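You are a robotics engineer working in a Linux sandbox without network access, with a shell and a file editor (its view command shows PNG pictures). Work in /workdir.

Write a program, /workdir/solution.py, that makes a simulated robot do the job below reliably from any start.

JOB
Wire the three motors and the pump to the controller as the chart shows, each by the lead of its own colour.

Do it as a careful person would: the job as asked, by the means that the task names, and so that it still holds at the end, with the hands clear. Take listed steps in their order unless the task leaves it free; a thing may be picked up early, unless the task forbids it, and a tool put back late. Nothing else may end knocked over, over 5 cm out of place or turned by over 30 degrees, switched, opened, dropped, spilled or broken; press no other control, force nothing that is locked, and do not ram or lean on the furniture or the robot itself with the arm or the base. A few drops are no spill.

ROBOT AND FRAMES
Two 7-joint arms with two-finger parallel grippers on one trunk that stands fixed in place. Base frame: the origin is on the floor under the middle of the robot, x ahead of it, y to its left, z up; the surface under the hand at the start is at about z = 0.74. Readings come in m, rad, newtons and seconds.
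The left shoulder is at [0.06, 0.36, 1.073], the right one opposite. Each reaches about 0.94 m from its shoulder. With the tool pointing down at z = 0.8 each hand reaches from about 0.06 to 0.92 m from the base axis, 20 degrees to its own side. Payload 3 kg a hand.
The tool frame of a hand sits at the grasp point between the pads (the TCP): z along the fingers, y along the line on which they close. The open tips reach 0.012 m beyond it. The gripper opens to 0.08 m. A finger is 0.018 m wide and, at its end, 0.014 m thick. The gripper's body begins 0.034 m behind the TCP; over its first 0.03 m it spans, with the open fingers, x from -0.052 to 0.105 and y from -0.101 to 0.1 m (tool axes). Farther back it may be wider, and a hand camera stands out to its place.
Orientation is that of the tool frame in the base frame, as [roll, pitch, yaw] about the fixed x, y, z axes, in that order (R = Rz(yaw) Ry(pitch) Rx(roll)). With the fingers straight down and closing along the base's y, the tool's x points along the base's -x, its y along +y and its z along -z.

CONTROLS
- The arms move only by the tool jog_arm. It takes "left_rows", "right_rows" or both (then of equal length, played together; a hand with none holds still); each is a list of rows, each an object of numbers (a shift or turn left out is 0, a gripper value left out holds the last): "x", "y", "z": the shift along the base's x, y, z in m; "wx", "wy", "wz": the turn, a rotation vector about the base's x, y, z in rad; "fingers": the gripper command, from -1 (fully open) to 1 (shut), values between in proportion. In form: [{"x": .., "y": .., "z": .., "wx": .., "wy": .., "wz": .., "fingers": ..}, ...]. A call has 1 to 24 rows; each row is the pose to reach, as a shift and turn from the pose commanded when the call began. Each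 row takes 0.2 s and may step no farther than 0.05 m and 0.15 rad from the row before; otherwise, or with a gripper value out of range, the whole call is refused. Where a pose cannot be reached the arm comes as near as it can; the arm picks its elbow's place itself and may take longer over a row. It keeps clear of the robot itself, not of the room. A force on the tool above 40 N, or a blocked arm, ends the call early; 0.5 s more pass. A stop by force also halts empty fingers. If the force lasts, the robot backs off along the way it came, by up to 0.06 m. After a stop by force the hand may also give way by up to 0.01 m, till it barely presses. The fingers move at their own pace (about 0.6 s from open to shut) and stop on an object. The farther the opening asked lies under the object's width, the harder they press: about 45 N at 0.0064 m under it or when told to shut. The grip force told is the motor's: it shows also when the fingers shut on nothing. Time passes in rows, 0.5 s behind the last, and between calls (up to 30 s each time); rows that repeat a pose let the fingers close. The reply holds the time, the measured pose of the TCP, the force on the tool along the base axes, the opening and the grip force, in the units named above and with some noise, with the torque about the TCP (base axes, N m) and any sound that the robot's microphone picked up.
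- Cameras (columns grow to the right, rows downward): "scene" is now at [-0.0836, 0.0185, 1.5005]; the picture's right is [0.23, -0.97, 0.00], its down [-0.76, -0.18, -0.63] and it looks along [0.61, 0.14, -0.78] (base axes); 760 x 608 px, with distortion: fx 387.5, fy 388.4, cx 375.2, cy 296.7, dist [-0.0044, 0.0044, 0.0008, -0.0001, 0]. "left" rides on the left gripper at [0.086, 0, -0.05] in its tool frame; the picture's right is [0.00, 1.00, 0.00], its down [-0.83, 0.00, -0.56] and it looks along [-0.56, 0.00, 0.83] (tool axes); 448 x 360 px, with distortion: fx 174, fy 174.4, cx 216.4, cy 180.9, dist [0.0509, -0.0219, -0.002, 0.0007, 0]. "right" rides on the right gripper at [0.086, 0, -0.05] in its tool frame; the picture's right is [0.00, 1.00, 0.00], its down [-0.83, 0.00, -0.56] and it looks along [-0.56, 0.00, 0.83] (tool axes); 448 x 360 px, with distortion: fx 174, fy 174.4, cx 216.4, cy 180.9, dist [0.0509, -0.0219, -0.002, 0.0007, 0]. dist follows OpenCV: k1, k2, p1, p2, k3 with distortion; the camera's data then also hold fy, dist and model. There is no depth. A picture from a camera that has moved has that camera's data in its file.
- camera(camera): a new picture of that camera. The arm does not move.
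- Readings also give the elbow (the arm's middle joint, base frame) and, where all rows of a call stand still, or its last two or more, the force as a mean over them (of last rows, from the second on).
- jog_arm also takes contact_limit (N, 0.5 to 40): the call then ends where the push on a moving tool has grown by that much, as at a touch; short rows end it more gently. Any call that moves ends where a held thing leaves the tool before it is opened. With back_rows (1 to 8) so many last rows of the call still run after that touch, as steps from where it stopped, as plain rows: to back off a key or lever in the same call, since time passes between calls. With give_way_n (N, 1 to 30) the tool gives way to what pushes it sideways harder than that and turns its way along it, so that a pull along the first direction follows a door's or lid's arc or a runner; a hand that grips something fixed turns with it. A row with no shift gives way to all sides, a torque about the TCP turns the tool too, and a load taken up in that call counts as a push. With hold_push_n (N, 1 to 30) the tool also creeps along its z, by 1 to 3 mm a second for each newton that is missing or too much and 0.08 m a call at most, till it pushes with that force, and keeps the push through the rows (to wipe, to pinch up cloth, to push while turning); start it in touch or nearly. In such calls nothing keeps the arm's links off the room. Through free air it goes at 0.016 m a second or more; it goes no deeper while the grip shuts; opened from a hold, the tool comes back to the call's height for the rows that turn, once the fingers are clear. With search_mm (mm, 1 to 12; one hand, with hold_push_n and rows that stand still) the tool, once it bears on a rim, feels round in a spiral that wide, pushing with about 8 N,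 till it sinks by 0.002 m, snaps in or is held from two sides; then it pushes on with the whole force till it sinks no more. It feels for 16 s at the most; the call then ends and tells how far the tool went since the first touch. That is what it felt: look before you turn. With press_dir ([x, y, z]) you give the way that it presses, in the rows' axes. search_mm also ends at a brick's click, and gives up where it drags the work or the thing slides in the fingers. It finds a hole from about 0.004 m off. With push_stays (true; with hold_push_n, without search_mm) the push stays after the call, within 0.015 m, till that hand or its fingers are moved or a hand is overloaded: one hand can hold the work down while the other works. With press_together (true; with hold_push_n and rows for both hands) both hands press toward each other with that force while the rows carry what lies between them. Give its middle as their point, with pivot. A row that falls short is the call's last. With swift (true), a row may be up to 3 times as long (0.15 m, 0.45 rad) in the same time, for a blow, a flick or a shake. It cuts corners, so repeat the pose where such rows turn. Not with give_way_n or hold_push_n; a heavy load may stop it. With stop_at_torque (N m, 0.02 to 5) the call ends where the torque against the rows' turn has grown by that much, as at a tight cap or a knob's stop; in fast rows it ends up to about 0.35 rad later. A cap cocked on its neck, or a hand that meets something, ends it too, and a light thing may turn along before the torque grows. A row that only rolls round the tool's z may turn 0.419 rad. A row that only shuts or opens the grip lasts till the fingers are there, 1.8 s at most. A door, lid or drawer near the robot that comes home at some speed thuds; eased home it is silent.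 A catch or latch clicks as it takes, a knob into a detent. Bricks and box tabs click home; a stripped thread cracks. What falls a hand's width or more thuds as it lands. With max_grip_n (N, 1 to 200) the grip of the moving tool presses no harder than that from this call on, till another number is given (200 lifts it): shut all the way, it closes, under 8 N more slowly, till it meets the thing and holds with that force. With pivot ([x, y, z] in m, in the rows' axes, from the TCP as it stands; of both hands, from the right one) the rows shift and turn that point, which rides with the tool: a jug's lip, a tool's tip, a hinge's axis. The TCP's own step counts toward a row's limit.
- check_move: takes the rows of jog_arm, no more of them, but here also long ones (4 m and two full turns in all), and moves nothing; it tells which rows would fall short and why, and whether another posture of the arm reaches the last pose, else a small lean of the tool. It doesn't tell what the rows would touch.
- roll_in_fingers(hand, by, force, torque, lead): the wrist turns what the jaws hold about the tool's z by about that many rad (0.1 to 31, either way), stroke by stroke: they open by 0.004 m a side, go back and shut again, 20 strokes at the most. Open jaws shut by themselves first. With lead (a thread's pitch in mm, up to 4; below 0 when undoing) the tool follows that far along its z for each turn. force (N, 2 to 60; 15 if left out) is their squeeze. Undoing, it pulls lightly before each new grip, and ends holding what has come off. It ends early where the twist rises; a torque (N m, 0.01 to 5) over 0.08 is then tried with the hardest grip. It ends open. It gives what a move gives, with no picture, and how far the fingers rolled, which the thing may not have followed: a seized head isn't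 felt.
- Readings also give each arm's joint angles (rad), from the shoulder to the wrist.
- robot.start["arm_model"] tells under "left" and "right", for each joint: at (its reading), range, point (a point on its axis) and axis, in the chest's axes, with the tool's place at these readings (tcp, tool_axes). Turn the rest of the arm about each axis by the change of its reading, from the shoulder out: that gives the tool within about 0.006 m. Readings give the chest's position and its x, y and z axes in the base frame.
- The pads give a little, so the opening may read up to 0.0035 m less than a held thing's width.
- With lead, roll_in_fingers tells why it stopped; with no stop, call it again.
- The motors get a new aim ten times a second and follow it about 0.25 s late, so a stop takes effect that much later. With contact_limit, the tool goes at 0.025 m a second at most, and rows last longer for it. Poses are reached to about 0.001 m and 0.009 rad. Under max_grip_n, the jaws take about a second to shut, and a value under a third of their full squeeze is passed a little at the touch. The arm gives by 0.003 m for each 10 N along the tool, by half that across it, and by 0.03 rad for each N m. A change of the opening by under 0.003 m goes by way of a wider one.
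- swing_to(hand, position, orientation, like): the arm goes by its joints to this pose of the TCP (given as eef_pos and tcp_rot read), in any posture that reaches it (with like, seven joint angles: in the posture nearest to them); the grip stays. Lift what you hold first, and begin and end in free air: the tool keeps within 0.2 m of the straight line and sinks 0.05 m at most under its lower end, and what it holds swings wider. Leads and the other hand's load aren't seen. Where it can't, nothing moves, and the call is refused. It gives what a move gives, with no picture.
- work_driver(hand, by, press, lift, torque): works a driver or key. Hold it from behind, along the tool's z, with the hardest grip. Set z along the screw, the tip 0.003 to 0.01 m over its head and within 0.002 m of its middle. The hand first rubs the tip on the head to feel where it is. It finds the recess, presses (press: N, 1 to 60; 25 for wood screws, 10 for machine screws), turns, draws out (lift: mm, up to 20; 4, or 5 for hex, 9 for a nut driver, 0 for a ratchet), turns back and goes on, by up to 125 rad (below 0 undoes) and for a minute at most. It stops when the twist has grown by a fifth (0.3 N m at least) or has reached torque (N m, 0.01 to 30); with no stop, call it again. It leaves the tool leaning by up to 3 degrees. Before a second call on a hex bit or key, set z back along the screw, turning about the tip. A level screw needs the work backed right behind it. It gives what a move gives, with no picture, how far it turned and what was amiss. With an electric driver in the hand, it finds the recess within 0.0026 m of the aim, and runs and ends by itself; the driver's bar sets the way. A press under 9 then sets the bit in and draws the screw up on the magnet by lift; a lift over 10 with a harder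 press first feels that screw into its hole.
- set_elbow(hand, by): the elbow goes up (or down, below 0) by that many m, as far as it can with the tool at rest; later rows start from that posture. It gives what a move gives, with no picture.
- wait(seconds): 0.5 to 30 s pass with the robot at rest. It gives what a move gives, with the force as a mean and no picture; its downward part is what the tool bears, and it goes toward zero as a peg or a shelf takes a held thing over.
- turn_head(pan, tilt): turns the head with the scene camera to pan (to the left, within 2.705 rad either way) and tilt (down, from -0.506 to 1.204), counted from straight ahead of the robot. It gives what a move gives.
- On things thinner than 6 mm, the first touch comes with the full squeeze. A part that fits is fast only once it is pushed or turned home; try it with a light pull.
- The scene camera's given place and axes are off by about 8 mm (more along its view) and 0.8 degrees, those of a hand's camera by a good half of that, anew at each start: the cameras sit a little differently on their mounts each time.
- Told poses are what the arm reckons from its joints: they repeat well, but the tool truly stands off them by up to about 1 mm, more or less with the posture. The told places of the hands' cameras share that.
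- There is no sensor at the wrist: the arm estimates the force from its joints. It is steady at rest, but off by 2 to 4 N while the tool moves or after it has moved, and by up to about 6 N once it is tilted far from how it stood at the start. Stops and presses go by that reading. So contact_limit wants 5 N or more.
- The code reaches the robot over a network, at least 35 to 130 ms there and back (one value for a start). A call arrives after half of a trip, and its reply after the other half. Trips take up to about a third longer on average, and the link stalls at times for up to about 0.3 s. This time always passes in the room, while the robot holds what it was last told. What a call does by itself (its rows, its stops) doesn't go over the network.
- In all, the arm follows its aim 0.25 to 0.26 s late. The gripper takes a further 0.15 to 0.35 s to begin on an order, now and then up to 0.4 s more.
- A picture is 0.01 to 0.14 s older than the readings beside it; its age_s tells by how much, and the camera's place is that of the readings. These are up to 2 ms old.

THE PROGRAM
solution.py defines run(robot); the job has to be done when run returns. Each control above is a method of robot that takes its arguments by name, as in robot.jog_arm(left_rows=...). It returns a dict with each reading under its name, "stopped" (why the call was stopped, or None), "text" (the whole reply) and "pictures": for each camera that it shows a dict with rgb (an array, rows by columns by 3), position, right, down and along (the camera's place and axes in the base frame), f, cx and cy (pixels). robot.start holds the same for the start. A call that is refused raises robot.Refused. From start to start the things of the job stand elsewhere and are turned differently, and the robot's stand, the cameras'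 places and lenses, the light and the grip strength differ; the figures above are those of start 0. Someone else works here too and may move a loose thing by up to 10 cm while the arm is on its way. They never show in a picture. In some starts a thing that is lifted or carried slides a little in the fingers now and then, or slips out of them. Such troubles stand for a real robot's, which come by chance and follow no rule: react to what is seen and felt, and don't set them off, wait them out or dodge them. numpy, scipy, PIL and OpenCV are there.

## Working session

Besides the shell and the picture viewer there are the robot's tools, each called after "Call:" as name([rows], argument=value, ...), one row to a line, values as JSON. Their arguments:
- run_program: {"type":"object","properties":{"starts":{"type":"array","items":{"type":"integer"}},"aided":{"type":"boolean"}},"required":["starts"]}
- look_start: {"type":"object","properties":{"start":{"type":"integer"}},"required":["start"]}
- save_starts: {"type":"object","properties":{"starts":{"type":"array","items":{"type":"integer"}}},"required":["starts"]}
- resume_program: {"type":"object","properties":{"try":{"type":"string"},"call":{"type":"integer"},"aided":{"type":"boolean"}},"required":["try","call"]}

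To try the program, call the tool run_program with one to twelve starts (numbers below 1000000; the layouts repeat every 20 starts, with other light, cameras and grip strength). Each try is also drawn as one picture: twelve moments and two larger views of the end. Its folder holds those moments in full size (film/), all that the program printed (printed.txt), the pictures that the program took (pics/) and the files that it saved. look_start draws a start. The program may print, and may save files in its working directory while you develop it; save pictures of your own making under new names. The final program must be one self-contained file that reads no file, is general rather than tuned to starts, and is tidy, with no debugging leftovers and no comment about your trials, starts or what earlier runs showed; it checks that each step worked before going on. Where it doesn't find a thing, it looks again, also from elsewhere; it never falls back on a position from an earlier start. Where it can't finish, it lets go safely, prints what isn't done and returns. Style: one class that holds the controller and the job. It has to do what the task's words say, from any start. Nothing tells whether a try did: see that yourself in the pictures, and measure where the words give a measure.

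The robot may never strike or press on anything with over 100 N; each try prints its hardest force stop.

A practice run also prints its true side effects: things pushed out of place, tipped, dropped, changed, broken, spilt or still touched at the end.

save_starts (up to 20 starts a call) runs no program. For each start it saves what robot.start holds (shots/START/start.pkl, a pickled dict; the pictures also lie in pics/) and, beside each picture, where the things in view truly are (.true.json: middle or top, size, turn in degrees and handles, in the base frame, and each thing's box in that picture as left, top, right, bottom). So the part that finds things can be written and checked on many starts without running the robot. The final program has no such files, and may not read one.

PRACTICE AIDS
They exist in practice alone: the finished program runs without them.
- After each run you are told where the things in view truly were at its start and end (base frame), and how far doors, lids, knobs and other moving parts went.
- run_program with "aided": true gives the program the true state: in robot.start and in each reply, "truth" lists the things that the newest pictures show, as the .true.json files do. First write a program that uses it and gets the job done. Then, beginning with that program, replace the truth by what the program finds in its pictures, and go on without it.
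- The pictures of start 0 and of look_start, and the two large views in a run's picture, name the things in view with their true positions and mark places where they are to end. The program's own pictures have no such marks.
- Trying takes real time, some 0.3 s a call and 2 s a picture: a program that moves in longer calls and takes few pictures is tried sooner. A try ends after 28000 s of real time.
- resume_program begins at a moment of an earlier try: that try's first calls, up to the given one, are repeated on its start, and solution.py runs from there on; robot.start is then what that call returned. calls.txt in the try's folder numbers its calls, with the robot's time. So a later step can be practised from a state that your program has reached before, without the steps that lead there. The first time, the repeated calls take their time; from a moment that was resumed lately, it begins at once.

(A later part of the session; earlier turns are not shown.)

```bash
cd /workdir && sed -n 1,420p src/c_job.py
```

```text
    def open_sockets(self, colour=None):
        return [socket for socket in self.sockets if not socket.filled and colour in (None, socket.colour)]

    def mate(self, socket):
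        """The socket at the other end of the same lead."""
        return next(other for other in self.sockets if other.colour == socket.colour and other is not socket)

    def home(self, hand, socket):
        """The plug as it sits in a socket, by the measure of one hand."""
        return Record(colour=socket.colour, centre=socket.places[hand] - BODY[1, 0] * self.inward,
                      axes=self.stand.axes, yaw=yaw_of(self.inward))

    # ------------------------------------------------------------ finding plugs

    def inspect_sockets(self):
        """See which of the plugs that were pushed home sit there."""
        for hand, group in (("right", self.sockets[:2]), ("right", self.sockets[2:6]), ("left", self.sockets[6:])):
            doubtful = [socket for socket in group if socket.pushed]
            middle = np.mean([in_frame(self.stand, socket.centre)[1] for socket in group])
            for aside in (0, 0.04, -0.04):
                if doubtful:
                    self.use(hand)
                    view = self.look_from(hand, self.at_stand(0.05, middle + aside, 0.13, tilt=-0.1))
                    for socket in doubtful:
                        socket.cover = mouth_cover(view, self.home(hand, socket))
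                        socket.filled = socket.cover > COVER_AJAR
                    doubtful = [socket for socket in doubtful if not socket.filled]

    def survey_plugs(self):
        """Look over the bench, from more places and from nearer as long as a loose plug is missing."""
        places = [(0.11, left, 0.18) for left in (0, 0.17, -0.17)]
        places += itertools.product((0.03, 0.15), (0.09, -0.09), [0.115])
        found = []
        for count, place in enumerate(places):
            view = self.look_from(self.active, self.at_stand(*place, tilt=-0.2))
            if count == 0:
                self.overview, self.crossings = view, find_crossings(view, self.grid)
            found += [plug for plug in find_plugs(view, self.grid)
                      if plug.score > (0.82 if in_frame(self.stand, plug.centre)[0] < -0.03 else 1.05)]
            self.plugs = []
            for plug in sorted(found, key=attrgetter("score"), reverse=True):
                rivals = [apart(plug, other) for other in self.plugs if other.colour == plug.colour]
                if len(rivals) < len(self.open_sockets(plug.colour)) and min(rivals, default=1) > 0.014:
                    self.plugs.append(plug)
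            if sum(plug.score > (1.15 if count < 2 else 0.95) for plug in self.plugs) == len(self.open_sockets()):
                break

    def find_again(self, view, plug):
        """Update a plug from a new picture; false if it is no longer about there."""
        for span in (6, 20):
            seen = match_plug(view, plug.colour, plug.centre, span)
            if seen.score > (1.25 if span < 10 else 0.87) and min(self.plugs, key=lambda p: apart(p, seen)) is plug:
                vars(plug).update(vars(match_plug(view, plug.colour, seen.centre, 6)))
                return True
        return False

    # ------------------------------------------------------------ planning

    def devices(self):
        return [(self.stand, box) for box in DEVICES]

    def obstacles(self, target):
        """All that the hand has to keep off while it takes the target."""
        boxes = self.devices() + [(socket, SEATED) for socket in self.sockets if socket.filled]
        return boxes + [(plug, box) for plug in self.plugs if plug is not target for box in (BODY, NOSE, BOOT)]

    def seat_pose(self, hand, plug, grip, socket):
        """The tool pose that has the plug home in the socket, or None if the arm cannot get there."""
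        home, square = self.home(hand, socket), Record(**{**vars(grip), "skew": 0})
        seat, start = grip_pose(hand, home, square), grip_pose(hand, plug, grip)
        if seat is None or abs(seat[3] - start[3] - wrapped(home.yaw - plug.yaw)) > 1:
            return None
        return seat if is_clear(seat, 0.018, self.devices(), 0.001) else None

    def cables_at(self, plug, cables, pose, points, heights):
        """The share of tool points that would come down on a cable at any of the heights."""
        flat = in_world(tool_frame(pose), points) * [1, 1, 0]
        layers = flat + (self.stand.centre[2] + np.array(heights))[:, None, None] * UP
        return sample(cables, project(plug.view, layers)).mean()

    def entry(self, plug, grasp, cables, obstacles):
        """Where to lower the fingers so that they brush other cables aside, and what that way costs."""
        grip = grasp.grip

        def overhang(pose):
            if in_frame(self.stand, pose[:3])[0] < -0.12:
                return 0.0
            return 40 * self.cables_at(plug, cables, pose, np.vstack([grip.gap, grip.soles]), [0.02, 0.035])

        best, over_plug = grasp.pose, grip.gap[np.abs(grip.gap[:, 1]) < 0.009]
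        least = (overhang(best) + 40 * self.cables_at(plug, cables, best, over_plug, [0.014])
                 + 10 * self.cables_at(plug, cables, best, grip.gap, [0.014]))
        for way in (1, -1):
            for distance in np.arange(0.01, 0.055, 0.01):
                pose, cost = shifted(grasp.pose, way * distance * heading(grasp.pose[3])), 0.5 + 60 * distance
                if cost > least or spare_reach(grasp.hand, pose) < 0 or not is_clear(pose, grip.opening, obstacles):
                    break
                cost += overhang(pose) + 90 * self.cables_at(plug, cables, pose, grip.gap, [0.003, 0.014, 0.03])
                if cost < least:
                    best, least = pose, cost
        return best, least

    def best_grasp(self, plug, grips, obstacles, socket=None, margin=0.002, like=None):
        """The cheapest clear grasp; with a socket, one from which the plug can be pushed into it."""
        cables, best, least = stray_cables(plug), None, np.inf
        misses = [miss for miss in self.misses if miss.colour == plug.colour and apart(miss, plug) < 0.02]
        for grip, hand in itertools.product(grips, socket.places if socket else SIDE):
            if grip.cost >= least:
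                break
            pose = grip_pose(hand, plug, grip)
            seat = self.seat_pose(hand, plug, grip, socket) if socket and pose is not None else pose
            if seat is None:
                continue
            cost = grip.cost + 0.1 * (hand != self.active)
            cost += sum(miss.cost for miss in misses if miss.applies(grip))
            cost += 20 * max(0.0, 0.025 - min(spare_reach(hand, pose), spare_reach(hand, seat)))
            cost += 2 * bool(like and (hand != like.hand or abs(pose[3] - like.pose[3]) > 1))
            cost += self.cables_at(plug, cables, pose, grip.soles, [0.003]) * (40 if grip.floor < 0.004 else 3)
            lowest = in_frame(self.stand, in_world(tool_frame(pose), PALM))[:, 2].min()
            if cost < least and lowest > 0.008 and is_clear(pose, grip.opening, obstacles, margin):
                grasp = Record(hand=hand, grip=grip, pose=pose, seat=seat)
                grasp.entry, risk = self.entry(plug, grasp, cables, obstacles)
                grasp.cost = cost + risk
                if grasp.cost < least:
                    best, least = grasp, grasp.cost
        return best

    def plan_grasp(self, plug, socket=None, like=None):
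        """A grasp for wiring the plug to a socket or, without one, just for moving it."""
        grips = SQUARE_GRIPS if socket else CARRYING_GRIPS
        return self.best_grasp(plug, grips, self.obstacles(plug), socket, like=like)

    def clutter(self, spot, length, width):
        """The share of the ground round a spot that is not bare bench."""
        ground = in_world(spot, lattice([[-length, -width, -0.004], [length, width, -0.004]], 0.002))
        return 1 - sample(self.overview.layers["wood"], project(self.overview, ground[None])).mean()

    def free_spot(self, plug, socket, grasp):
        """The tool pose at which the grasp can lay the plug to be wired from there, or None."""
        obstacles = self.obstacles(plug)
        twins = [other for other in self.plugs if other.colour == plug.colour and other is not plug]
        bend, spots = bend_of(plug), []
        for centre in in_world(self.stand, lattice([[-0.23, -0.27, 0.007], [-0.095, 0.33, 0.007]], 0.015)):
            yaw = plug.yaw + np.clip(wrapped(yaw_of(centre - bend) - plug.yaw), -0.6, 0.6)
            spot = Record(colour=plug.colour, centre=centre, axes=turned(yaw), yaw=yaw, view=self.overview)
            crossed = any(in_frame(twin, centre)[1] * in_frame(twin, plug.centre)[1] < 0 for twin in twins)
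            spot.cost = (0.5 * apart(spot, plug) + abs(LEAD_LENGTH / 2 - np.linalg.norm(centre - bend))
                         + self.clutter(spot, 0.024, 0.03) + 0.15 * crossed)
            if all(apart(spot, other) > (0.025 if other is plug else 0.05) for other in self.plugs):
                spots.append(spot)
        for spot in sorted(spots, key=attrgetter("cost")):
            pose = grip_pose(grasp.hand, spot, grasp.grip)
            if (pose is not None and abs(pose[3] - grasp.pose[3]) < 1
                    and is_clear(pose, grasp.grip.opening, obstacles, 0.006)
                    and self.best_grasp(spot, PLAIN_GRIPS, obstacles, socket, margin=0.014)):
                return pose
        return None

    def landing(self, thing, gap):
        """A clear place on the bench, about abreast of a thing and so far in front of the sockets."""
        aim = np.array([-gap, np.clip(in_frame(self.stand, thing.centre)[1], -0.29, 0.29), 0.007])
        spots = [Record(centre=in_world(self.stand, aim + shift), axes=self.stand.axes, miss=np.linalg.norm(shift))
                 for shift in lattice([[-0.02, -0.08, 0], [0.02, 0.08, 0]], 0.02)]
        return min(spots, key=lambda spot: self.clutter(spot, 0.045, 0.05) + 0.5 * spot.miss).centre

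    # ------------------------------------------------------------ handling

    def is_empty(self, hand):
        """Whether the shut fingers have lost their plug."""
        return self.opening(hand) < 0.004

    def holds(self, grasp):
        return grasp.grip.widths[0] < self.opening(grasp.hand) < grasp.grip.widths[1]

    def holds_rolled(self, grasp):
        """Whether a plug is held by its flats or across its edges, as a twisted cable may present it."""
        return 0.0125 < self.opening(grasp.hand) < 0.0235 and not self.holds(grasp)

    def let_go(self, hand, opening):
        self.grip(hand, max(opening, self.opening(hand) + 0.005))
        self.rise(hand, 0.04)

    def note_miss(self, plug, cost, applies=bool):
        """Make some grips, or all of them, dearer on a plug for as long as it lies there."""
        self.misses.append(Record(colour=plug.colour, centre=plug.centre, applies=applies, cost=cost))

    def close_on(self, plug, grasp, any_roll=False):
        """Lower the open fingers at the entry, go to the grasp and shut them; true if they hold."""
        hand, opening = grasp.hand, grasp.grip.opening
        self.use(hand)
        if self.travel(hand, shifted(grasp.entry, 0.025 * UP), opening=opening):
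            sweep = [shifted(pose, max(0.002 - grasp.grip.floor, 0) * UP) for pose in (grasp.entry, grasp.pose)]
            self.move(hand, *sweep, grasp.pose, contact_limit=8)
        if np.linalg.norm(self.tool(hand).centre - grasp.pose[:3]) < 0.003:
            self.grip(hand, 0)
            if self.holds(grasp) or (any_roll and self.holds_rolled(grasp)):
                return True
        self.note_miss(plug, 3, lambda grip: grip.widths == grasp.grip.widths)
        self.let_go(hand, opening)
        return False

    def close_on_seated(self, socket, goal):
        """Grasp the plug in a socket with a hand that can push it into the goal; the grasp, or None."""
        for hand in (self.active, other_hand(self.active)):
            if hand in socket.places and hand in goal.places:
                pose, seat = (grip_pose(hand, self.home(hand, place), SEATED_GRIP) for place in (socket, goal))
                grasp = Record(hand=hand, grip=SEATED_GRIP, pose=pose, entry=pose, seat=seat)
                if pose is not None and seat is not None and self.close_on(socket, grasp):
                    return grasp
        return None

    def aim(self, plug, socket, grasp):
        """Plan a grasp anew after a close look from above it; None if the plug or the grasp is gone."""
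        for _ in range(3):
            self.use(grasp.hand)
            above = grasp.pose[:3] * [1, 1, 0] + 0.025 * heading(grasp.pose[3]) + (BENCH_Z + LOOK_HEIGHT) * UP
            view = self.look_from(grasp.hand, np.r_[above, grasp.pose[3], min(grasp.pose[4], 0) / 2])
            plug.confirmed = self.find_again(view, plug)
            if not plug.confirmed:
                self.note_miss(plug, 6)
                return None
            grasp, before = self.plan_grasp(plug, socket, like=grasp), grasp
            if not grasp or (grasp.hand == before.hand and abs(grasp.pose[3] - before.pose[3]) < 1):
                break
        return grasp

    def draw_out(self, plug, grasp):
        """Lift a grasped plug in such a way that cables lying on its nose or its tail slide off."""
        nose, hand = heading(plug.yaw), grasp.hand
        brushed = (grasp.pose - grasp.entry)[:3] @ nose
        spine = project(plug.view, in_world(plug, lattice([[-0.045, 0, 0.005], [0.022, 0, 0.005]], 0.002)[None]))
        crossed = sample(stray_cables(plug), spine)[0] > 0.5
        shifts = [0.01 * UP]
        if brushed > 0.005 or crossed[-9:].any():
            shifts += [0.01 * UP - (max(brushed, 0) + 0.02) * nose]
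        shifts += [shifts[-1] + 0.045 * UP]
        if brushed < -0.005 or crossed[:20].any():
            shifts += [0.07 * UP + 0.07 * nose]
        tethers = [socket.centre for socket in self.sockets if socket.filled and socket.colour == plug.colour]
        way = [pose for pose in (shifted(grasp.pose, shift) for shift in shifts)
               if spare_reach(hand, pose) > 0 and is_clear(pose, self.opening(hand), self.obstacles(plug))
               and all(np.linalg.norm(pose[:3] - tether) < LEAD_LENGTH - 0.07 for tether in tethers)]
        if way:
            self.glide(hand, *way, speed=0.06)

    def lay_down(self, grasp, pose, height):
        """Lay the held plug on the bench at a tool pose; a hand that has lost it only draws back."""
        hand = grasp.hand
        if not self.is_empty(hand):
            self.travel(hand, shifted(pose, 0.015 * UP), height, speed=0.1)
        if not self.is_empty(hand):
            self.move(hand, pose, contact_limit=6)
        self.let_go(hand, grasp.grip.opening)

    def set_aside(self, plug, socket, grasp):
        """Move a grasped plug to where it can be grasped for wiring."""
        spot = self.free_spot(plug, socket, grasp)
        self.lay_down(grasp, grasp.pose if spot is None else spot, 0.05)

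    def lay_out(self, grasp, socket):
        """Lift the whole lead by the held plug and lay it down with its free end in the open.

        While it hangs, it is carried away from any half-wired lead that it may be hooked through.
        """
        hand, landing = grasp.hand, self.landing(self.mate(socket), 0.17)
        turn = 1.7 * np.sign(in_frame(self.mate(socket), socket.centre)[1])
        away, top = heading(yaw_of(self.inward) + turn), LEAD_LENGTH + 0.05
        tilts = np.linspace(grasp.seat[4], -0.4 * np.sign(grasp.seat[4]), 12)

        def over(distance, height):
            point = landing + distance * away + height * UP
            poses = [np.r_[point, grasp.seat[3] + turn, tilt] for tilt in tilts]
            return within_reach(hand, max(poses, key=lambda pose: min(spare_reach(hand, pose), 0.005)))

        detours = [over(0.35 * np.sign((landing - anchor.centre) @ away), top)
                   for anchor in self.anchors(socket.colour)]
        self.lifts_left[socket.colour] -= 1
        self.overlaps = {pair for pair in self.overlaps if socket.colour not in pair}
        if not (self.glide(hand, shifted(self.pose[hand], 0.1 * UP), over(0, 0.22), speed=0.12)
                and self.move(hand, over(0, top), contact_limit=6)
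                and all(self.move(hand, detour, contact_limit=6) and self.move(hand, over(0, top), speed=0.1)
                        for detour in detours)):
            if not self.is_empty(hand):
                self.lifts_left[socket.colour] = 0
                self.glide(hand, over(0, 0.12), speed=0.1)
            return
        arc = [over(0.48 * np.sin(angle), 0.48 * np.cos(angle)) for angle in (0.1, 0.4, 0.7, 1.05)]
        if not self.move(hand, *arc, speed=0.1) and not self.reply["stopped"]:
            self.untwist(hand, arc[-1])
        self.glide(hand, over(0.3, 0.1), speed=0.1)

    def held_plug(self, grasp, guess):
        """The held plug as the hand's camera sees it; it and the guess are in the tool frame."""
        view, tool = self.look(grasp.hand), self.tool(grasp.hand)
        rolls, play = ((np.pi / 2, 0.6, -0.6), 0.2) if self.holds_rolled(grasp) else ((0,), 0.01)
        freedom, best = [0.006, 0.003, 0.006, play, 0.3, 0.02], None
        for shift, pitch, roll in itertools.product((0, 0.003, -0.003), (0, 0.25, -0.25), rolls):
            start = nudged(carried(guess, ORIGIN, tool), np.array([shift, 0, shift, 0, pitch, 0]))
            fitted = fit_plug(view, fit_plug(view, start, freedom, roll), freedom, roll)
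            if best is None or fitted.fit > best.fit + 0.05:
                best = fitted
            if best.fit > 0.65:
                break
        body = silhouette(view, best, corners(BODY), 0) > 0
        best.snagged = (view.layers["lead"] - view.layers[best.colour])[body].sum() > 0.04 * body.sum()
        # The pads hide a little of the plug's width, which makes it seem farther off than it is.
        best.centre = best.centre + 0.018 * (view.centre - best.centre)
        return carried(best, tool, ORIGIN)

    def true_seat(self, grasp, socket):
        """The seating pose for the plug as it is seen to lie in the fingers; None if it lies badly."""
        home = self.home(grasp.hand, socket)
        meant = carried(home, tool_frame(grasp.seat), ORIGIN)
        seen = self.held_plug(grasp, meant)
        self.held_pitch = 0.0
        if seen.snagged or seen.fit < 0.45:
            return None
        offset, self.held_pitch = in_frame(meant, seen.centre), pitch_between(meant, seen)
        if not -0.2 < abs(grasp.grip.tilt) + self.held_pitch < 0.7 or np.linalg.norm(offset) > 0.009:
            return None
        plug = nudged(meant, np.r_[offset, 0, self.held_pitch, 0])
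        for short, slant in itertools.product((0, 0.004), (0, 0.05, -0.05, 0.1, -0.1)):
            tool = carried(ORIGIN, plug, nudged(home, np.array([0, 0, NOSE[1, 0] * slant, 0, slant, 0])))
            seat = np.r_[tool.centre, grasp.seat[3], np.arcsin(-tool.axes[2, 0])]
            if is_clear(shifted(seat, -short * self.inward), 0.018, self.devices(), 0.0005):
                return seat
        return None

    def spin_between(self, grasp, helper, pose):
        """Spin the plug that the helping hand holds at a pose until the grasp closes on its width."""
        spin = 0.0
        while spin < 3 and self.holds_rolled(grasp) and not self.is_empty(helper):
            by_flats = self.opening(grasp.hand) < grasp.grip.widths[0]
            spin = min(spin + (np.pi / 2 if by_flats else 0.4), 3)
            self.grip(grasp.hand, 0.034)
            self.jog(helper, [pose] * 12, spin=spin)
            self.grip(grasp.hand, 0)
        self.jog(helper, [pose], 0.034, spin=spin)

    def turn_over(self, grasp, socket):
        """Hold a rolled plug up to the other hand, which takes it by the nose and turns it right.

        Each hand turns before it tilts and comes back the same way, so that its wrist does not flip over.
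        """
        hand, helper = grasp.hand, other_hand(grasp.hand)
        place = (socket.centre + self.mate(socket).centre) * [0.5, 0.25, 0.5] - 0.13 * self.inward + 0.09 * UP
        slope, yaw = 0.7, SIDE[helper] * np.pi / 2
        level = np.r_[place, yaw, grasp.grip.tilt]
        if not self.travel(hand, np.r_[place, self.pose[hand][3:]], contact_limit=7):
            return
        if self.glide(hand, level, np.r_[place, yaw, grasp.grip.tilt + slope]) and self.holds_rolled(grasp):
            meant = carried(self.home(hand, socket), tool_frame(grasp.seat), ORIGIN)
            plug = carried(self.held_plug(grasp, meant), ORIGIN, self.tool(hand))
            taking = np.r_[plug.centre + (NOSE[:, 0].mean() + 0.011) * plug.axes[:, 0], -yaw, np.pi / 2 - slope]
            ready = shifted(taking, -0.03 * tool_axes(taking)[:, 2])
            approach = [np.r_[ready[:3] + 0.08 * heading(yaw), -yaw, tilt] for tilt in (0.2, ready[4])]
            if self.glide(helper, *approach, ready, opening=0.034) and self.move(helper, taking, contact_limit=8):
                self.grip(helper, 0)
                self.spin_between(grasp, helper, taking)
                self.jog(helper, [ready] * 22)
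            self.move(helper, *approach[::-1])
            self.park(helper)
        self.move(hand, level, np.r_[place, grasp.seat[3:]])

    def feel_home(self, hand, search_mm):
        """Feel for the socket's mouth with the held plug, and push on until it sinks no more."""
        self.jog(hand, [self.pose[hand]] * 9, hold_push_n=20, search_mm=search_mm, press_dir=self.inward.tolist())

    def push_on(self, hand, setback):
        """Take a plug that is half in farther back, so that the fingers clear the socket, and push again."""
        self.grip(hand, SEATED_GRIP.opening)
        self.move(hand, shifted(self.pose[hand], -setback * self.inward), speed=0.02)
        self.grip(hand, 0)
        if not self.is_empty(hand):
            self.feel_home(hand, search_mm=2)

    def push_home(self, hand, seat):
        """Push the held plug into the socket before it; true if it snapped in, else it is drawn back."""
        before = shifted(seat, -0.017 * self.inward)
        latched = self.latched
        if self.glide(hand, shifted(before, 0.025 * UP), before, speed=0.07):
            self.move(hand, shifted(seat, 0.002 * self.inward), speed=0.01, contact_limit=10)
            if not self.is_empty(hand):
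                self.feel_home(hand, search_mm=5)
        missing = (seat[:3] - self.tool(hand).centre) @ self.inward
        if self.latched <= latched and missing < 0.005 and not self.is_empty(hand):
            self.push_on(hand, max(missing, 0) + 0.003)
        if self.latched > latched:
            return True
        self.move(hand, shifted(self.pose[hand], -0.017 * self.inward), speed=0.04)
        return False

    def lay_before(self, grasp, socket):
        """Lay the held plug down in front of its socket, pointing at it."""
        spot = self.landing(socket, 0.14 if self.mate(socket).filled else 0.1)
        pose = shifted(grasp.seat, spot - self.home(grasp.hand, socket).centre)
        pose = within_reach(grasp.hand, pose)
        self.lay_down(grasp, pose, 0.075)

    def connect(self, grasp, socket):
        """Take the held plug to its socket and push it home, or else put it down again."""
        hand = grasp.hand
        waiting = shifted(grasp.seat, self.stand.axes @ [-0.065, 0.035 * SIDE[hand], 0.025])
        if self.holds_rolled(grasp) and grasp.grip.turn == 0:
            self.turn_over(grasp, socket)
        for _ in range(2):
            arrived = self.travel(hand, waiting, 0.075, speed=0.12)
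            seat = self.true_seat(grasp, socket) if arrived and self.holds(grasp) else None
            if seat is None:
                break
            if self.push_home(hand, seat):
                socket.pushed = socket.filled = True
                self.trouble[socket.colour] = 0
                self.let_go(hand, SEATED_GRIP.opening)
                return
        self.lay_before(grasp, socket)

    def lift_loop(self, plug, grasp, socket):
        """Lift a half-wired lead's loop clear of the bench's corner, where it could catch."""
```

```bash
cd /workdir && sed -n 420,660p src/c_job.py
```

```text
        """Lift a half-wired lead's loop clear of the bench's corner, where it could catch."""
        top = bend_of(plug) + 0.05 * heading(plug.yaw) + 0.27 * UP
        if self.near_corner(plug, 0.05) and np.linalg.norm(top - self.mate(socket).centre) < LEAD_LENGTH - 0.05:
            self.move(grasp.hand, within_reach(grasp.hand, np.r_[top, grasp.pose[3:]]),
                      shifted(grasp.seat, 0.16 * UP - 0.1 * self.inward), speed=0.1)

    def press_home(self):
        """Feel for each plug that does not look seated, and press it in again if it is there.

        While fewer plugs were heard to latch than are seen, the others are pressed as well.
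        """
        def seated():
            return sum(socket.filled for socket in self.sockets)

        for socket in sorted((socket for socket in self.sockets if socket.pushed), key=attrgetter("cover")):
            doubtful = socket.cover < COVER_HOME or self.latched < seated()
            grasp = doubtful and self.close_on_seated(socket, socket)
            if grasp:
                self.feel_home(grasp.hand, search_mm=2)
                self.let_go(grasp.hand, SEATED_GRIP.opening)
                socket.filled = True
        self.latched = seated()

    def begin_again(self, socket):
        """Take a lead's one seated plug over to its other socket, which draws out and untwists the loose end."""
        for goal in (self.mate(socket), socket):
            grasp = self.close_on_seated(socket, goal)
            if grasp:
                break
        else:
            return False
        self.move(grasp.hand, shifted(grasp.pose, -0.015 * self.inward), contact_limit=30)
        self.glide(grasp.hand, shifted(grasp.pose, -0.015 * self.inward),
                   shifted(grasp.pose, 0.025 * UP - 0.02 * self.inward),
                   shifted(grasp.pose, 0.05 * UP - 0.06 * self.inward), speed=0.07)
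        socket.pushed = socket.filled = False
        if self.may_lift(socket.colour):
            self.lay_out(grasp, goal)
        self.connect(grasp, goal)
        return True

    def pull_out(self, colour, reach):
        """Draw a loose plug to open ground by the cable within so much of it; true if that was done."""
        pulls = [Record(plug=plug, run=run, cost=3 * apart(run, plug) + self.clutter(run, 0.015, 0.025))
                 for plug in self.plugs if plug.colour == colour
                 for run in cable_runs(plug.view, colour, self.grid) if apart(run, plug) < reach]
        for pull in sorted(pulls, key=attrgetter("cost")):
            grasp = self.best_grasp(pull.run, CABLE_GRIPS, self.obstacles(pull.run))
            if grasp and grasp.cost < 3:
                break
        else:
            return False
        if not self.close_on(pull.run, grasp):
            return False
        goal = shifted(grasp.pose, self.landing(pull.plug, 0.14) - pull.plug.centre + 0.01 * UP)
        self.travel(grasp.hand, within_reach(grasp.hand, goal), 0.035, contact_limit=5)
        self.let_go(grasp.hand, grasp.grip.opening)
        return True

    # ------------------------------------------------------------ the job

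    def pairings(self, colour):
        """A lead's loose plugs with the sockets that leave its cable uncrossed, the device's end first."""
        plugs = [plug for plug in self.plugs if plug.colour == colour]
        sockets = self.open_sockets(colour)
        if len(plugs) == 2:
            left = np.cross(UP, plugs[0].axes[:, 0] + plugs[1].axes[:, 0])
            plugs.sort(key=lambda plug: plug.centre @ left)
        pairs = list(zip(plugs, sockets) if len(plugs) == 2 else itertools.product(plugs, sockets))
        return sorted(pairs, key=lambda pair: -apart(pair[1], self.stand))

    def near_corner(self, plug, margin=0.0):
        """Whether the lead's loop lies far out in front of an end of the stand."""
        gap, left, _ = np.abs(in_frame(self.stand, bend_of(plug)))
        return gap > 0.24 - margin and left > 0.27 - margin

    def lies_awry(self, plug, socket):
        """Whether carrying this plug straight to its socket could swing the lead astray or hook it round another."""
        if self.mate(socket).filled:
            return False
        ends = [other for other in self.plugs if other.colour == plug.colour]
        gaps = [-in_frame(self.stand, end.centre)[0] for end in ends if end is not plug]
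        doubles_back = in_frame(plug, socket.centre)[0] < 0
        return (self.near_corner(plug) or min(gaps, default=0) < 0.11
                or any(np.linalg.norm(bend_of(end) - socket.centre) > 0.37 for end in ends)
                or (doubles_back and any(self.crosses(other, plug.colour) for other in self.leads_with(0))))

    def crosses(self, upper, lower):
        """How often the lead of one colour was seen to pass over another."""
        return sum((crossing.upper, crossing.lower) == (upper, lower) for crossing in self.crossings)

    def anchors(self, colour):
        """The filled sockets of the half-wired leads that a loose lead was seen to lie over."""
        return [socket for socket in self.sockets if (colour, socket.colour) in self.overlaps
                and socket.filled and not self.mate(socket).filled and len(self.open_sockets(colour)) == 2]

    def are_woven(self, one, other):
        return self.crosses(one, other) > 0 and self.crosses(other, one) > 0

    def lies_under(self, colour, other):
        """Whether a lead passes under another, and at least as often as over it."""
        return self.crosses(other, colour) >= max(self.crosses(colour, other), 1)

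    def leads_with(self, loose_plugs):
        return [colour for colour in COLOURS if len(self.open_sockets(colour)) == loose_plugs]

    def may_lift(self, colour):
        """Whether a lead can be lifted whole without knotting round a wired lead or carrying off a loose one."""
        risky = self.leads_with(0) + [other for other in self.leads_with(2) if self.lies_under(colour, other)]
        return self.lifts_left[colour] > 0 and not any(self.are_woven(colour, other) for other in risky)

    def harm(self, first, later):
        """The trouble to be expected from wiring one lead before another.

        Its loop may fall on the other's plugs or where that is woven with a third lead, and
        it may have to be drawn out from under the other.
        """
        a, b = (socket.centre - 0.05 * self.inward for socket in self.sockets if socket.colour == first)
        bend = Record(centre=(a + b) / 2 - 0.18 * self.inward)
        loop = np.vstack([np.linspace(a, bend.centre, 30), np.linspace(b, bend.centre, 30)])
        covered = sum(np.exp(-(np.linalg.norm((loop - plug.centre)[:, :2], axis=1).min() / 0.05) ** 2)
                      for plug in self.plugs if plug.colour == later)
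        covered += sum(2 * (apart(crossing, bend) < LEAD_LENGTH / 2) for crossing in self.crossings
                       if crossing.lower == later and crossing.upper != first and self.are_woven(later, crossing.upper))
        lifted = any(self.lies_awry(*pair) for pair in self.pairings(first)[:1])
        return (covered + self.crosses(later, first) * (2.0 if self.are_woven(first, later) else 0.4)
                + lifted * (2.8 if self.lies_under(first, later) else 0.3))

    def next_lead(self):
        """The lead to work on: one that is begun, or else the first in the order that does the least harm."""
        def total_harm(order):
            return sum(harms[first, later] + 2 * (j - i) * self.are_woven(first, later)
                       for (i, first), (j, later) in itertools.combinations(enumerate(order), 2))

        colours = [colour for colour in COLOURS if self.open_sockets(colour)]
        harms = {pair: self.harm(*pair) for pair in itertools.permutations(colours, 2)}
        order = min(itertools.permutations(colours), key=total_harm)
        return min(order, key=lambda colour: (self.steps[colour] // STEPS_PER_TURN,
                                              not (self.anchors(colour) and self.may_lift(colour)),
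                                              len(self.open_sockets(colour)), colour != self.current))

    def next_step(self, colour):
        """The best step with a lead, if any: to wire one of its plugs (with a target) or to set it aside."""
        steps = []
        for rank, (plug, socket) in enumerate(self.pairings(colour)):
            for target, bias in ((socket, 5 * rank), (None, 5 * rank + 3)):
                grasp = self.plan_grasp(plug, target)
                if grasp:
                    steps.append(Record(plug=plug, socket=socket, target=target, grasp=grasp, cost=grasp.cost + bias))
        for step in sorted(steps, key=attrgetter("cost")):
            if step.target or self.free_spot(step.plug, step.socket, step.grasp) is not None:
                return step
        return None

    def carry_out(self, step, grasp):
        """Wire a grasped plug, or put it down better if it is not held well enough for that."""
        plug, socket = step.plug, step.socket
        self.draw_out(plug, grasp)
        if not step.target or not (self.holds(grasp) or self.holds_rolled(grasp)):
            self.set_aside(plug, socket, grasp)
        elif self.true_seat(grasp, socket) is not None:
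            if self.mate(socket).filled:
                self.lift_loop(plug, grasp, socket)
            elif (self.lies_awry(plug, socket) or self.anchors(plug.colour)) and self.may_lift(plug.colour):
                self.lay_out(grasp, socket)
            self.connect(grasp, socket)
        else:
            self.set_aside(plug, socket, grasp)
            plug.centre = np.r_[self.pose[grasp.hand][:2], plug.centre[2]]
            self.note_miss(plug, 1, lambda grip: grip.tilt == grasp.grip.tilt)
            self.note_miss(plug, 5, partial(leans_badly, self.held_pitch))

    def rescue(self, colour, step):
        """Take stronger measures if a lead has no good step or makes no headway; true if any was taken."""
        wired = [socket for socket in self.sockets if socket.colour == colour and socket.filled]
        stuck, stubborn = not step or step.cost > 10, wired and self.trouble[colour] > PATIENCE
        if stuck and not stubborn and self.pull_out(colour, 0.1 if wired else LEAD_LENGTH):
            return True
        return wired and (stuck or stubborn) and self.begin_again(wired[0])

    def advance(self, colour):
        """Take the next step with a lead."""
        step = self.next_step(colour)
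        self.current = colour
        self.steps[colour] += 1
        self.trouble[colour] += 1
        if self.rescue(colour, step):
            self.misses = []
            return
        grasp = step and self.aim(step.plug, step.target, step.grasp)
        if step and step.plug.confirmed and (not grasp or grasp.cost > step.grasp.cost + 2):
            step = self.next_step(colour)
            grasp = step and self.aim(step.plug, step.target, step.grasp)
        if grasp and self.close_on(step.plug, grasp, any_roll=True):
            self.carry_out(step, grasp)

    def free_hand(self):
        """Put down whatever the working hand still holds."""
        hand = self.active
        self.settle()
        self.adopt_measured(hand)
        if self.reply[hand + "_finger_force"] > 5:
            gap = -in_frame(self.stand, self.pose[hand][:3])[0]
            self.move(hand, shifted(self.pose[hand], min(gap - 0.12, 0) * self.inward), contact_limit=25)
            self.move(hand, np.r_[self.pose[hand][:2], BENCH_Z + 0.015, self.pose[hand][3:]], contact_limit=6)
            self.let_go(hand, 0.034)

    def check_sockets(self):
        for _ in range(2):
            self.popped = False
            self.inspect_sockets()
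            self.press_home()
            if not self.popped:
                break

    def work(self):
        """Take a step with the lead whose turn it is, and check the sockets if there is reason to."""
        self.survey_plugs()
        self.overlaps |= {(crossing.upper, crossing.lower) for crossing in self.crossings}
        self.advance(self.next_lead())
        if self.popped or self.steps[self.current] % STEPS_PER_INSPECTION == 0 or not self.open_sockets():
            self.check_sockets()

    def wire(self):
        """Work until every lead is wired or given up."""
        for _ in range(len(COLOURS) * MOST_STEPS):
            try:
                self.work()
            except self.robot.Refused:
                self.free_hand()
            if all(self.steps[socket.colour] >= MOST_STEPS for socket in self.open_sockets()):
                break

    def run(self):
        if self.survey_stand():
            self.wire()
            for socket in self.open_sockets():
                print(f"Not done: a {socket.colour} socket has no plug in it.")
        else:
            print("Not done: the sockets could not be found.")
        self.park(self.active)
```

```bash
cd /workdir && cat src/b_control.py
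```

```text
# ---------------------------------------------------------------- the hand

# Points on the gripper's body, its camera and one finger, in the tool frame.
PALM = np.vstack([lattice([[-0.021, -0.102, -0.034], [0.021, 0.102, -0.034]], 0.012),
                  lattice([[-0.032, -0.104, -0.064], [0.032, 0.104, -0.064]], 0.07),
                  lattice([[-0.052, -0.016, -0.064], [-0.021, 0.016, -0.034]], 0.016),
                  lattice([[0.077, -0.012, -0.056], [0.095, 0.012, -0.044]], 0.012),
                  lattice([[0.033, -0.012, -0.059], [0.105, 0.012, -0.059]], 0.012)])
FINGER = np.vstack([lattice([[-0.009, 0.0, 0.0], [0.009, 0.014, 0.012]], 0.007),
                    lattice([[-0.01, 0.0, -0.026], [0.01, 0.026, -0.013]], 0.013)])
WRIST_RANGE = 2.85


def other_hand(hand):
    return "left" if hand == "right" else "right"


def both_fingers(points, opening):
    one = points + [0, opening / 2, 0]
    return np.vstack([one, one * [1, -1, 1]])


def tool_frame(pose):
    return Record(centre=pose[:3], axes=tool_axes(pose))


def is_clear(pose, opening, obstacles, margin=0.002):
    """Whether the hand at a pose keeps off all obstacles, given as pairs of a frame and a box."""
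    points = in_world(tool_frame(pose), np.vstack([PALM, both_fingers(FINGER, opening)]))
    margins = margin + min(2 * margin, 0.003) * (np.arange(len(points)) < len(PALM))
    return all((box_distance(box, in_frame(thing, points)) > margins).all() for thing, box in obstacles)


def tip_depth(tilt):
    """How far the fingertips reach below the TCP."""
    return 0.012 * np.cos(tilt) + 0.009 * abs(np.sin(tilt))


def shoulder(hand):
    return np.array([0.06, 0.36 * SIDE[hand], 1.073])


def spare_reach(hand, pose):
    """How much farther the arm could comfortably stretch at a pose."""
    along = tool_axes(pose)[:, 2]
    span = pose[:3] - 0.207 * along - shoulder(hand)
    across = np.linalg.norm(span - (span @ along) * along) - 0.088
    return 0.695 - np.hypot(across, span @ along)


def wrist_middle(hand, point):
    return yaw_of(point - shoulder(hand)) - 0.785 * SIDE[hand]


def wrist_yaw(hand, point, yaw):
    """The same direction as yaw within the wrist's range, or None."""
    turn = wrapped(yaw - wrist_middle(hand, point))
    return wrist_middle(hand, point) + turn if abs(turn) < WRIST_RANGE else None


def within_reach(hand, pose):
    """The pose, drawn toward the shoulder and turned back as far as need be."""
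    for _ in range(100):
        if spare_reach(hand, pose) > 0:
            break
        pose = shifted(pose, 0.005 * heading(yaw_of(shoulder(hand) - pose[:3])))
    middle = wrist_middle(hand, pose[:3])
    return np.r_[pose[:3], np.clip(pose[3], middle - WRIST_RANGE, middle + WRIST_RANGE), pose[4]]


def make_grip(turn, skew, tilt, along, floor, opening, widths, cost):
    """A way to hold a lying plug.

    The tool is turned from the nose by `turn` plus `skew` and stands `along` the plug from
    its middle, with the fingertips `floor` over the bench. The fingers come down at
    `opening`, and a good hold reads an opening within `widths`.
    """
    sweep = lattice([[-0.009, 0, 0.012], [0.009, 0.004 + opening / 2, 0.012]], 0.003)
    gap = lattice([[-0.009, -opening / 2, 0.012], [0.009, opening / 2, 0.012]], 0.002)
    return Record(turn=turn, skew=skew, tilt=tilt, along=along, floor=floor, opening=opening,
                  widths=widths, cost=cost, soles=both_fingers(sweep, 0.02), gap=gap)


def square_grips(skews=(0,), floors=(0.002,), openings=(0.034,), setbacks=(0,)):
    """Grips across the plug's width that leave its nose free, the best first."""
    grips = []
    stances = ((0, 0.18, 0), (0, 0.05, 0.3), (0, 0.3, 0.4), (0, 0.45, 3),
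               (np.pi, -0.3, 0.8), (np.pi, -0.45, 1.6), (np.pi, -0.65, 4))
    for (turn, tilt, cost), skew, floor, opening, back in itertools.product(stances, skews, floors, openings, setbacks):
        along = -0.0035 - 0.009 * abs(np.sin(tilt)) - back
        cost += 5 * abs(skew) + (300 + 1000 * abs(tilt)) * (floor - 0.002) + 80 * (0.034 - opening) + 300 * abs(back)
        grips.append(make_grip(turn, skew, tilt, along, floor, opening, (0.0155, 0.0195), cost))
    return sorted(grips, key=attrgetter("cost"))


def pinching_grips():
    """Grips that serve only to move a plug: by its length, or by two opposite corners."""
    grips = []
    for turn, tilt in itertools.product((np.pi / 2, -np.pi / 2), (0, 0.3, -0.3, 0.55, -0.55)):
        for skew, opening in itertools.product((0, 0.18, -0.18), (0.038, 0.031)):
            cost = 2 + abs(tilt) + 5 * abs(skew) + 60 * (0.038 - opening)
            grips.append(make_grip(turn, skew, tilt, 0, 0.0112 - 0.003 * abs(tilt), opening, (0.021, 0.035), cost))
        for skew, floor in itertools.product((0.5, -0.5, 0.7, -0.7), (0.002, 0.0045)):
            grips.append(make_grip(turn, skew, tilt, 0.004, floor, 0.052, (0.0155, 0.04), 4 + abs(tilt) + 200 * floor))
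    return grips


def cable_grips():
    """Grips on a lying cable, the best first."""
    stances = itertools.product((0, np.pi), (0, 0.35, -0.35, 0.7, -0.7), (0, 0.25, -0.25))
    grips = [make_grip(turn, skew, tilt, 0, 0.001, 0.024 + 0.015 * abs(skew), (0.0015, 0.01), abs(skew) + abs(tilt))
             for turn, skew, tilt in stances]
    return sorted(grips, key=attrgetter("cost"))


def leans_badly(pitch, grip):
    """Whether a grip on a plug that lies at this pitch would make the hand lean badly at a socket."""
    return pitch != 0 and (grip.turn not in (0, np.pi) or not 0.05 < abs(grip.tilt) + pitch < 0.6)


def grip_pose(hand, plug, grip):
    """The tool pose for a grip on a level plug, or None where the arm cannot take it."""
    point = plug.centre + grip.along * heading(plug.yaw) + (grip.floor + tip_depth(grip.tilt) + BODY[0, 2]) * UP
    yaw = wrist_yaw(hand, point, plug.yaw + grip.turn + grip.skew)
    if yaw is not None and spare_reach(hand, np.r_[point, yaw, grip.tilt]) > 0:
        return np.r_[point, yaw, grip.tilt]
    return None


PLAIN_GRIPS = square_grips()
SEATED_GRIP = square_grips(openings=(0.023,))[0]
SQUARE_GRIPS = square_grips((0, 0.17, -0.17, 0.3, -0.3), (0.002, 0.005), (0.034, 0.028, 0.024), (0, 0.0025, -0.002))
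CARRYING_GRIPS = sorted(SQUARE_GRIPS + pinching_grips(), key=attrgetter("cost"))
CABLE_GRIPS = cable_grips()


class Wiring:
    """The arms' controller and the wiring job."""

    def __init__(self, robot):
        self.robot = robot
        self.reply = robot.start
        self.pose = {hand: np.zeros(5) for hand in SIDE}
        self.axes = {}
        self.camera = {}
        for hand in SIDE:
            self.adopt_measured(hand)
            self.camera[hand] = carried(camera_frame(robot.start["pictures"][hand]), self.tool(hand), ORIGIN)
        self.mount = dict.fromkeys(SIDE, np.zeros(6))
        self.balance = {}
        self.latched = 0
        self.popped = False
        self.stand = None
        self.inward = None
        self.grid = None
        self.sockets = []
        self.active = None
        self.plugs = []
        self.overview = None
        self.crossings = []
        self.steps = dict.fromkeys(COLOURS, 0)
        self.trouble = dict.fromkeys(COLOURS, 0)
        self.lifts_left = dict.fromkeys(COLOURS, MOST_LIFTS)
        self.overlaps = set()
        self.held_pitch = 0.0
        self.current = None
        self.misses = []

    # ------------------------------------------------------------ control

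    def take(self, reply):
        """Keep a reply's readings, and count the plugs heard to snap in or to pop out."""
        self.reply = {**self.reply, **reply}
        sounds = " ".join(line for line in reply["text"].splitlines() if line.startswith("heard"))
        self.popped |= "pop" in sounds
        self.latched += sounds.count("snap") - sounds.count("pop")
        return reply

    def tool(self, hand):
        """The measured tool frame."""
        return Record(centre=np.array(self.reply[hand + "_eef_pos"]),
                      axes=Rotation.from_euler("xyz", self.reply[hand + "_tcp_rot"]).as_matrix())

    def opening(self, hand):
        return self.reply[hand + "_opening"]

    def adopt_measured(self, hand):
        tool = self.tool(hand)
        ahead, yaw = -tool.axes[:, 0], self.pose[hand][3]
        self.pose[hand] = np.r_[tool.centre, yaw + wrapped(yaw_of(ahead) - yaw), np.arcsin(ahead[2])]
        self.axes[hand] = tool.axes

    def jog(self, hand, poses, opening=None, spin=0.0, **options):
        """Play poses, spun about the tool's own axis, as the rows of one call; true if the arm got to the last."""
        rows, turn = [], Rotation.identity()
        for pose in poses:
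            step = (Rotation.from_matrix(tool_axes(pose) @ turned(spin) @ self.axes[hand].T) * turn.inv()).as_rotvec()
            turn = Rotation.from_rotvec(step * 0.145 / max(np.linalg.norm(step), 0.145)) * turn
            values = np.r_[pose[:3] - self.pose[hand][:3], turn.as_rotvec()].tolist()
            rows.append(dict(zip(("x", "y", "z", "wx", "wy", "wz"), values)))
            if opening is not None:
                rows[-1]["fingers"] = float(np.clip(1 - opening / 0.04, -1, 1))
        self.take(self.robot.jog_arm(**{hand + "_rows": rows}, **options))
        if self.reply["stopped"] or "hold_push_n" in options or "out of reach" in self.reply["text"]:
            self.adopt_measured(hand)
        else:
            self.pose[hand], self.axes[hand] = np.array(poses[-1]), turn.as_matrix() @ self.axes[hand]
        return not self.reply["stopped"] and np.linalg.norm((self.pose[hand] - poses[-1])[:3]) < 0.005

    def move(self, hand, *waypoints, speed=0.2, **options):
        """Go through the waypoints in straight lines; true if nothing stopped the arm."""
        poses = [self.pose[hand]]
        for goal in waypoints:
            change = goal - poses[-1]
            rows = max(np.linalg.norm(change[:3]) / (0.2 * speed), np.linalg.norm(change[3:]) / 0.12, 1)
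            poses += list(np.linspace(poses[-1], goal, int(np.ceil(rows)) + 1)[1:])
        return all(self.jog(hand, poses[first:first + 22], **options) for first in range(1, len(poses), 22))

    def settle(self):
        self.take(self.robot.wait(seconds=0.5))

    def is_off(self, hand):
        """Whether the measured pose differs noticeably from the one asked for."""
        tool = self.tool(hand)
        return (np.linalg.norm(tool.centre - self.pose[hand][:3]) > 0.0007
                or Rotation.from_matrix(tool.axes.T @ self.axes[hand]).magnitude() > 0.01)

    def glide(self, hand, *waypoints, **options):
        """A move through free air that ends at rest and on its goal."""
        if not self.move(hand, *waypoints, **options):
            return False
        if self.is_off(hand):
            self.settle()
        if self.is_off(hand):
            self.adopt_measured(hand)
            return self.move(hand, waypoints[-1], speed=0.05)
        return True

    def travel(self, hand, goal, height=0.105, **options):
        """Go to a pose by a way that keeps above the leads and the devices."""
        start = self.pose[hand]
        way = [np.r_[pose[:2], max(pose[2], BENCH_Z + height), pose[3:]] for pose in (start, goal)]
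        return self.glide(hand, *way, goal, **options)

    def rise(self, hand, height, **options):
        return self.glide(hand, shifted(self.pose[hand], height * UP), speed=0.06, **options)

    def grip(self, hand, opening):
        return self.jog(hand, [self.pose[hand]], opening)

    def is_twisted(self, hand):
        """Whether the upper arm or the forearm has rolled far from its easy posture."""
        angles = self.reply[hand + "_joint angles"]
        return max(abs(angles[2]), abs(angles[4])) > 1.3

    def untwist(self, hand, pose):
        """Swing an arm that is high in the air to a pose, into its easy posture, if the robot can."""
        orientation = Rotation.from_matrix(tool_axes(pose)).as_euler("xyz")
        with suppress(self.robot.Refused):
            self.take(self.robot.swing_to(hand=hand, position=pose[:3].tolist(), orientation=orientation.tolist(),
                                          like=list(map(float, self.robot.start[hand + "_joint angles"]))))
            self.pose[hand] = pose
            self.adopt_measured(hand)

    def park(self, hand):
        """Take an empty hand aside, and untwist its arm there."""
        pose = np.array([0.36, 0.58 * SIDE[hand], BENCH_Z + 0.27, 0, 0])
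        self.travel(hand, pose)
        if self.is_twisted(hand):
            self.untwist(hand, pose)

    def use(self, hand):
        """Give the bench to one hand."""
        if self.active != hand:
            self.park(other_hand(hand))
            self.active = hand

    def look(self, hand):
        """A picture by a hand's camera, which is placed by the tool's reading so that the two agree."""
        picture = self.take(self.robot.camera(camera=hand))["pictures"][hand]
        rgb = picture["rgb"].astype(np.float32) / 255
        if hand not in self.balance:
            gains = WOOD / wood_colour(rgb)
            self.balance[hand] = np.float32(gains / gains[1])
        rgb *= self.balance[hand]
        matrix = np.array([[picture["f"], 0, picture["cx"]],
                           [0, picture.get("fy", picture["f"]), picture["cy"]], [0, 0, 1.0]])
        view = Record(rgb=rgb, layers=colour_layers(rgb), matrix=matrix,
                      dist=np.array(picture.get("dist", np.zeros(5)), float), **vars(self.camera[hand]))
        return nudged(carried(view, ORIGIN, self.tool(hand)), self.mount[hand])

    def look_from(self, hand, pose):
        """A picture from about a pose: from nearer if it is out of reach, from higher if a device is in the way."""
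        if self.is_twisted(hand):
            self.park(hand)
        pose = within_reach(hand, pose)
        while self.stand and pose[2] < BENCH_Z + 0.12 and not is_clear(pose, 0.08, self.devices(), 0.008):
            pose = shifted(pose, 0.005 * UP)
        self.travel(hand, pose, opening=0.08)
        self.settle()
        return self.look(hand)

    # ------------------------------------------------------------ the sockets

    def at_stand(self, gap, left, height, yaw=0.0, tilt=0.0):
        """A tool pose by its gap to the sockets' faces, its place along them and its height."""
        point = in_world(self.stand, np.array([-gap, left, height]))
        return np.r_[point, yaw + yaw_of(self.stand.axes[:, 0]), tilt]

    def set_stand(self):
        """Lay the stand's frame on the bench under the sockets, with x leading into them."""
        centres = np.array([socket.centre for socket in self.sockets])
        slope = np.polyfit(centres[:, 1], centres[:, 0], 1)[0]
        self.stand = Record(centre=centres.mean(0) - SOCKET_HEIGHT * UP, axes=turned(-np.arctan(slope)))
        self.inward = self.stand.axes[:, 0]
        points = lattice(WORK_AREA, 0.001)
        self.grid = in_world(self.stand, points.reshape(len(np.unique(points[:, 0])), -1, 3))
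        for socket in self.sockets:
            socket.axes = self.stand.axes

    @staticmethod
    def socket_row(blobs):
        """Two sockets of each colour among the blobs that stand in one row, from right to left."""
        centres = np.array([blob.centre for blob in blobs])
        row = []
        for a, b in itertools.combinations(centres, 2):
            if abs(a[1] - b[1]) > max(0.2, 2 * abs(a[0] - b[0])):
                off = np.abs((centres - a) @ heading(yaw_of(b - a) + np.pi / 2))
                row = max(row, [blob for blob, miss in zip(blobs, off) if miss < 0.03], key=len)
        sockets = []
        for colour in COLOURS:
            rest = np.array([blob.centre for blob in row if blob.colour == colour])
            for _ in range(2):
                if not len(rest):
                    return []
                gaps = np.abs(rest[:, 1, None] - rest[:, 1])
                gaps = gaps[(gaps < 0.025).sum(1).argmax()]
                sockets.append(Record(colour=colour, centre=np.median(rest[gaps < 0.025], axis=0),
                                      places={}, pushed=False, filled=False, cover=0.0))
                rest = rest[gaps > 0.06]
        return sorted(sockets, key=lambda socket: socket.centre[1])

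    def find_stand(self):
        blobs = []
        for x, y, height in ((0.47, 0.16, 0.17), (0.53, 0.24, 0.15), (0.42, 0.05, 0.15), (0.55, 0.05, 0.2)):
            for hand, side in SIDE.items():
                self.use(hand)
                blobs += frame_blobs(self.look_from(hand, np.array([x, side * y, BENCH_Z + height, 0, 0.45])))
            self.sockets = self.socket_row(blobs)
            if self.sockets:
                self.set_stand()
                return True
        return False

    def measure_sockets(self, hand):
        """Calibrate a hand's camera and measure the sockets that this hand can serve."""
        self.use(hand)
        side = SIDE[hand]
        ordered = self.sockets[::side]
        outer = np.mean([in_frame(self.stand, socket.centre)[1] for socket in ordered[6:]])
        views = []
        for aside in (0.0, 0.03, -0.03):
            for gap, left, height, yaw, tilt in (
                    (0.10, outer, 0.13, 0, 0.1), (0.08, outer, 0.09, -0.3 * side, 0.45),
                    (0.09, 0.07 * side, 0.12, -0.8 * side, 0.25), (0.08, 0, 0.085, 0, 0.5),
                    (0.07, 0, 0.13, 0, -0.1), (0.09, -0.04 * side, 0.12, 0.8 * side, 0.25)):
                views.append(self.look_from(hand, self.at_stand(gap, left + aside, height, yaw, tilt)))
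            mount, centres, sightings = adjust(views, self.tool(hand), ordered)
            if min(sightings[2:]) >= 2:
                self.mount[hand] = mount
                for socket, centre in zip(ordered[2:], centres[2:]):
                    socket.places[hand] = centre
                return True
        return False

    def survey_stand(self):
        for _ in range(2):
            self.mount = dict.fromkeys(self.mount, np.zeros(6))
            if self.find_stand() and all(self.measure_sockets(hand) for hand in ("right", "left")):
                for socket in self.sockets:
                    socket.centre = np.mean(list(socket.places.values()), axis=0)
                self.set_stand()
                return True
        return False
```

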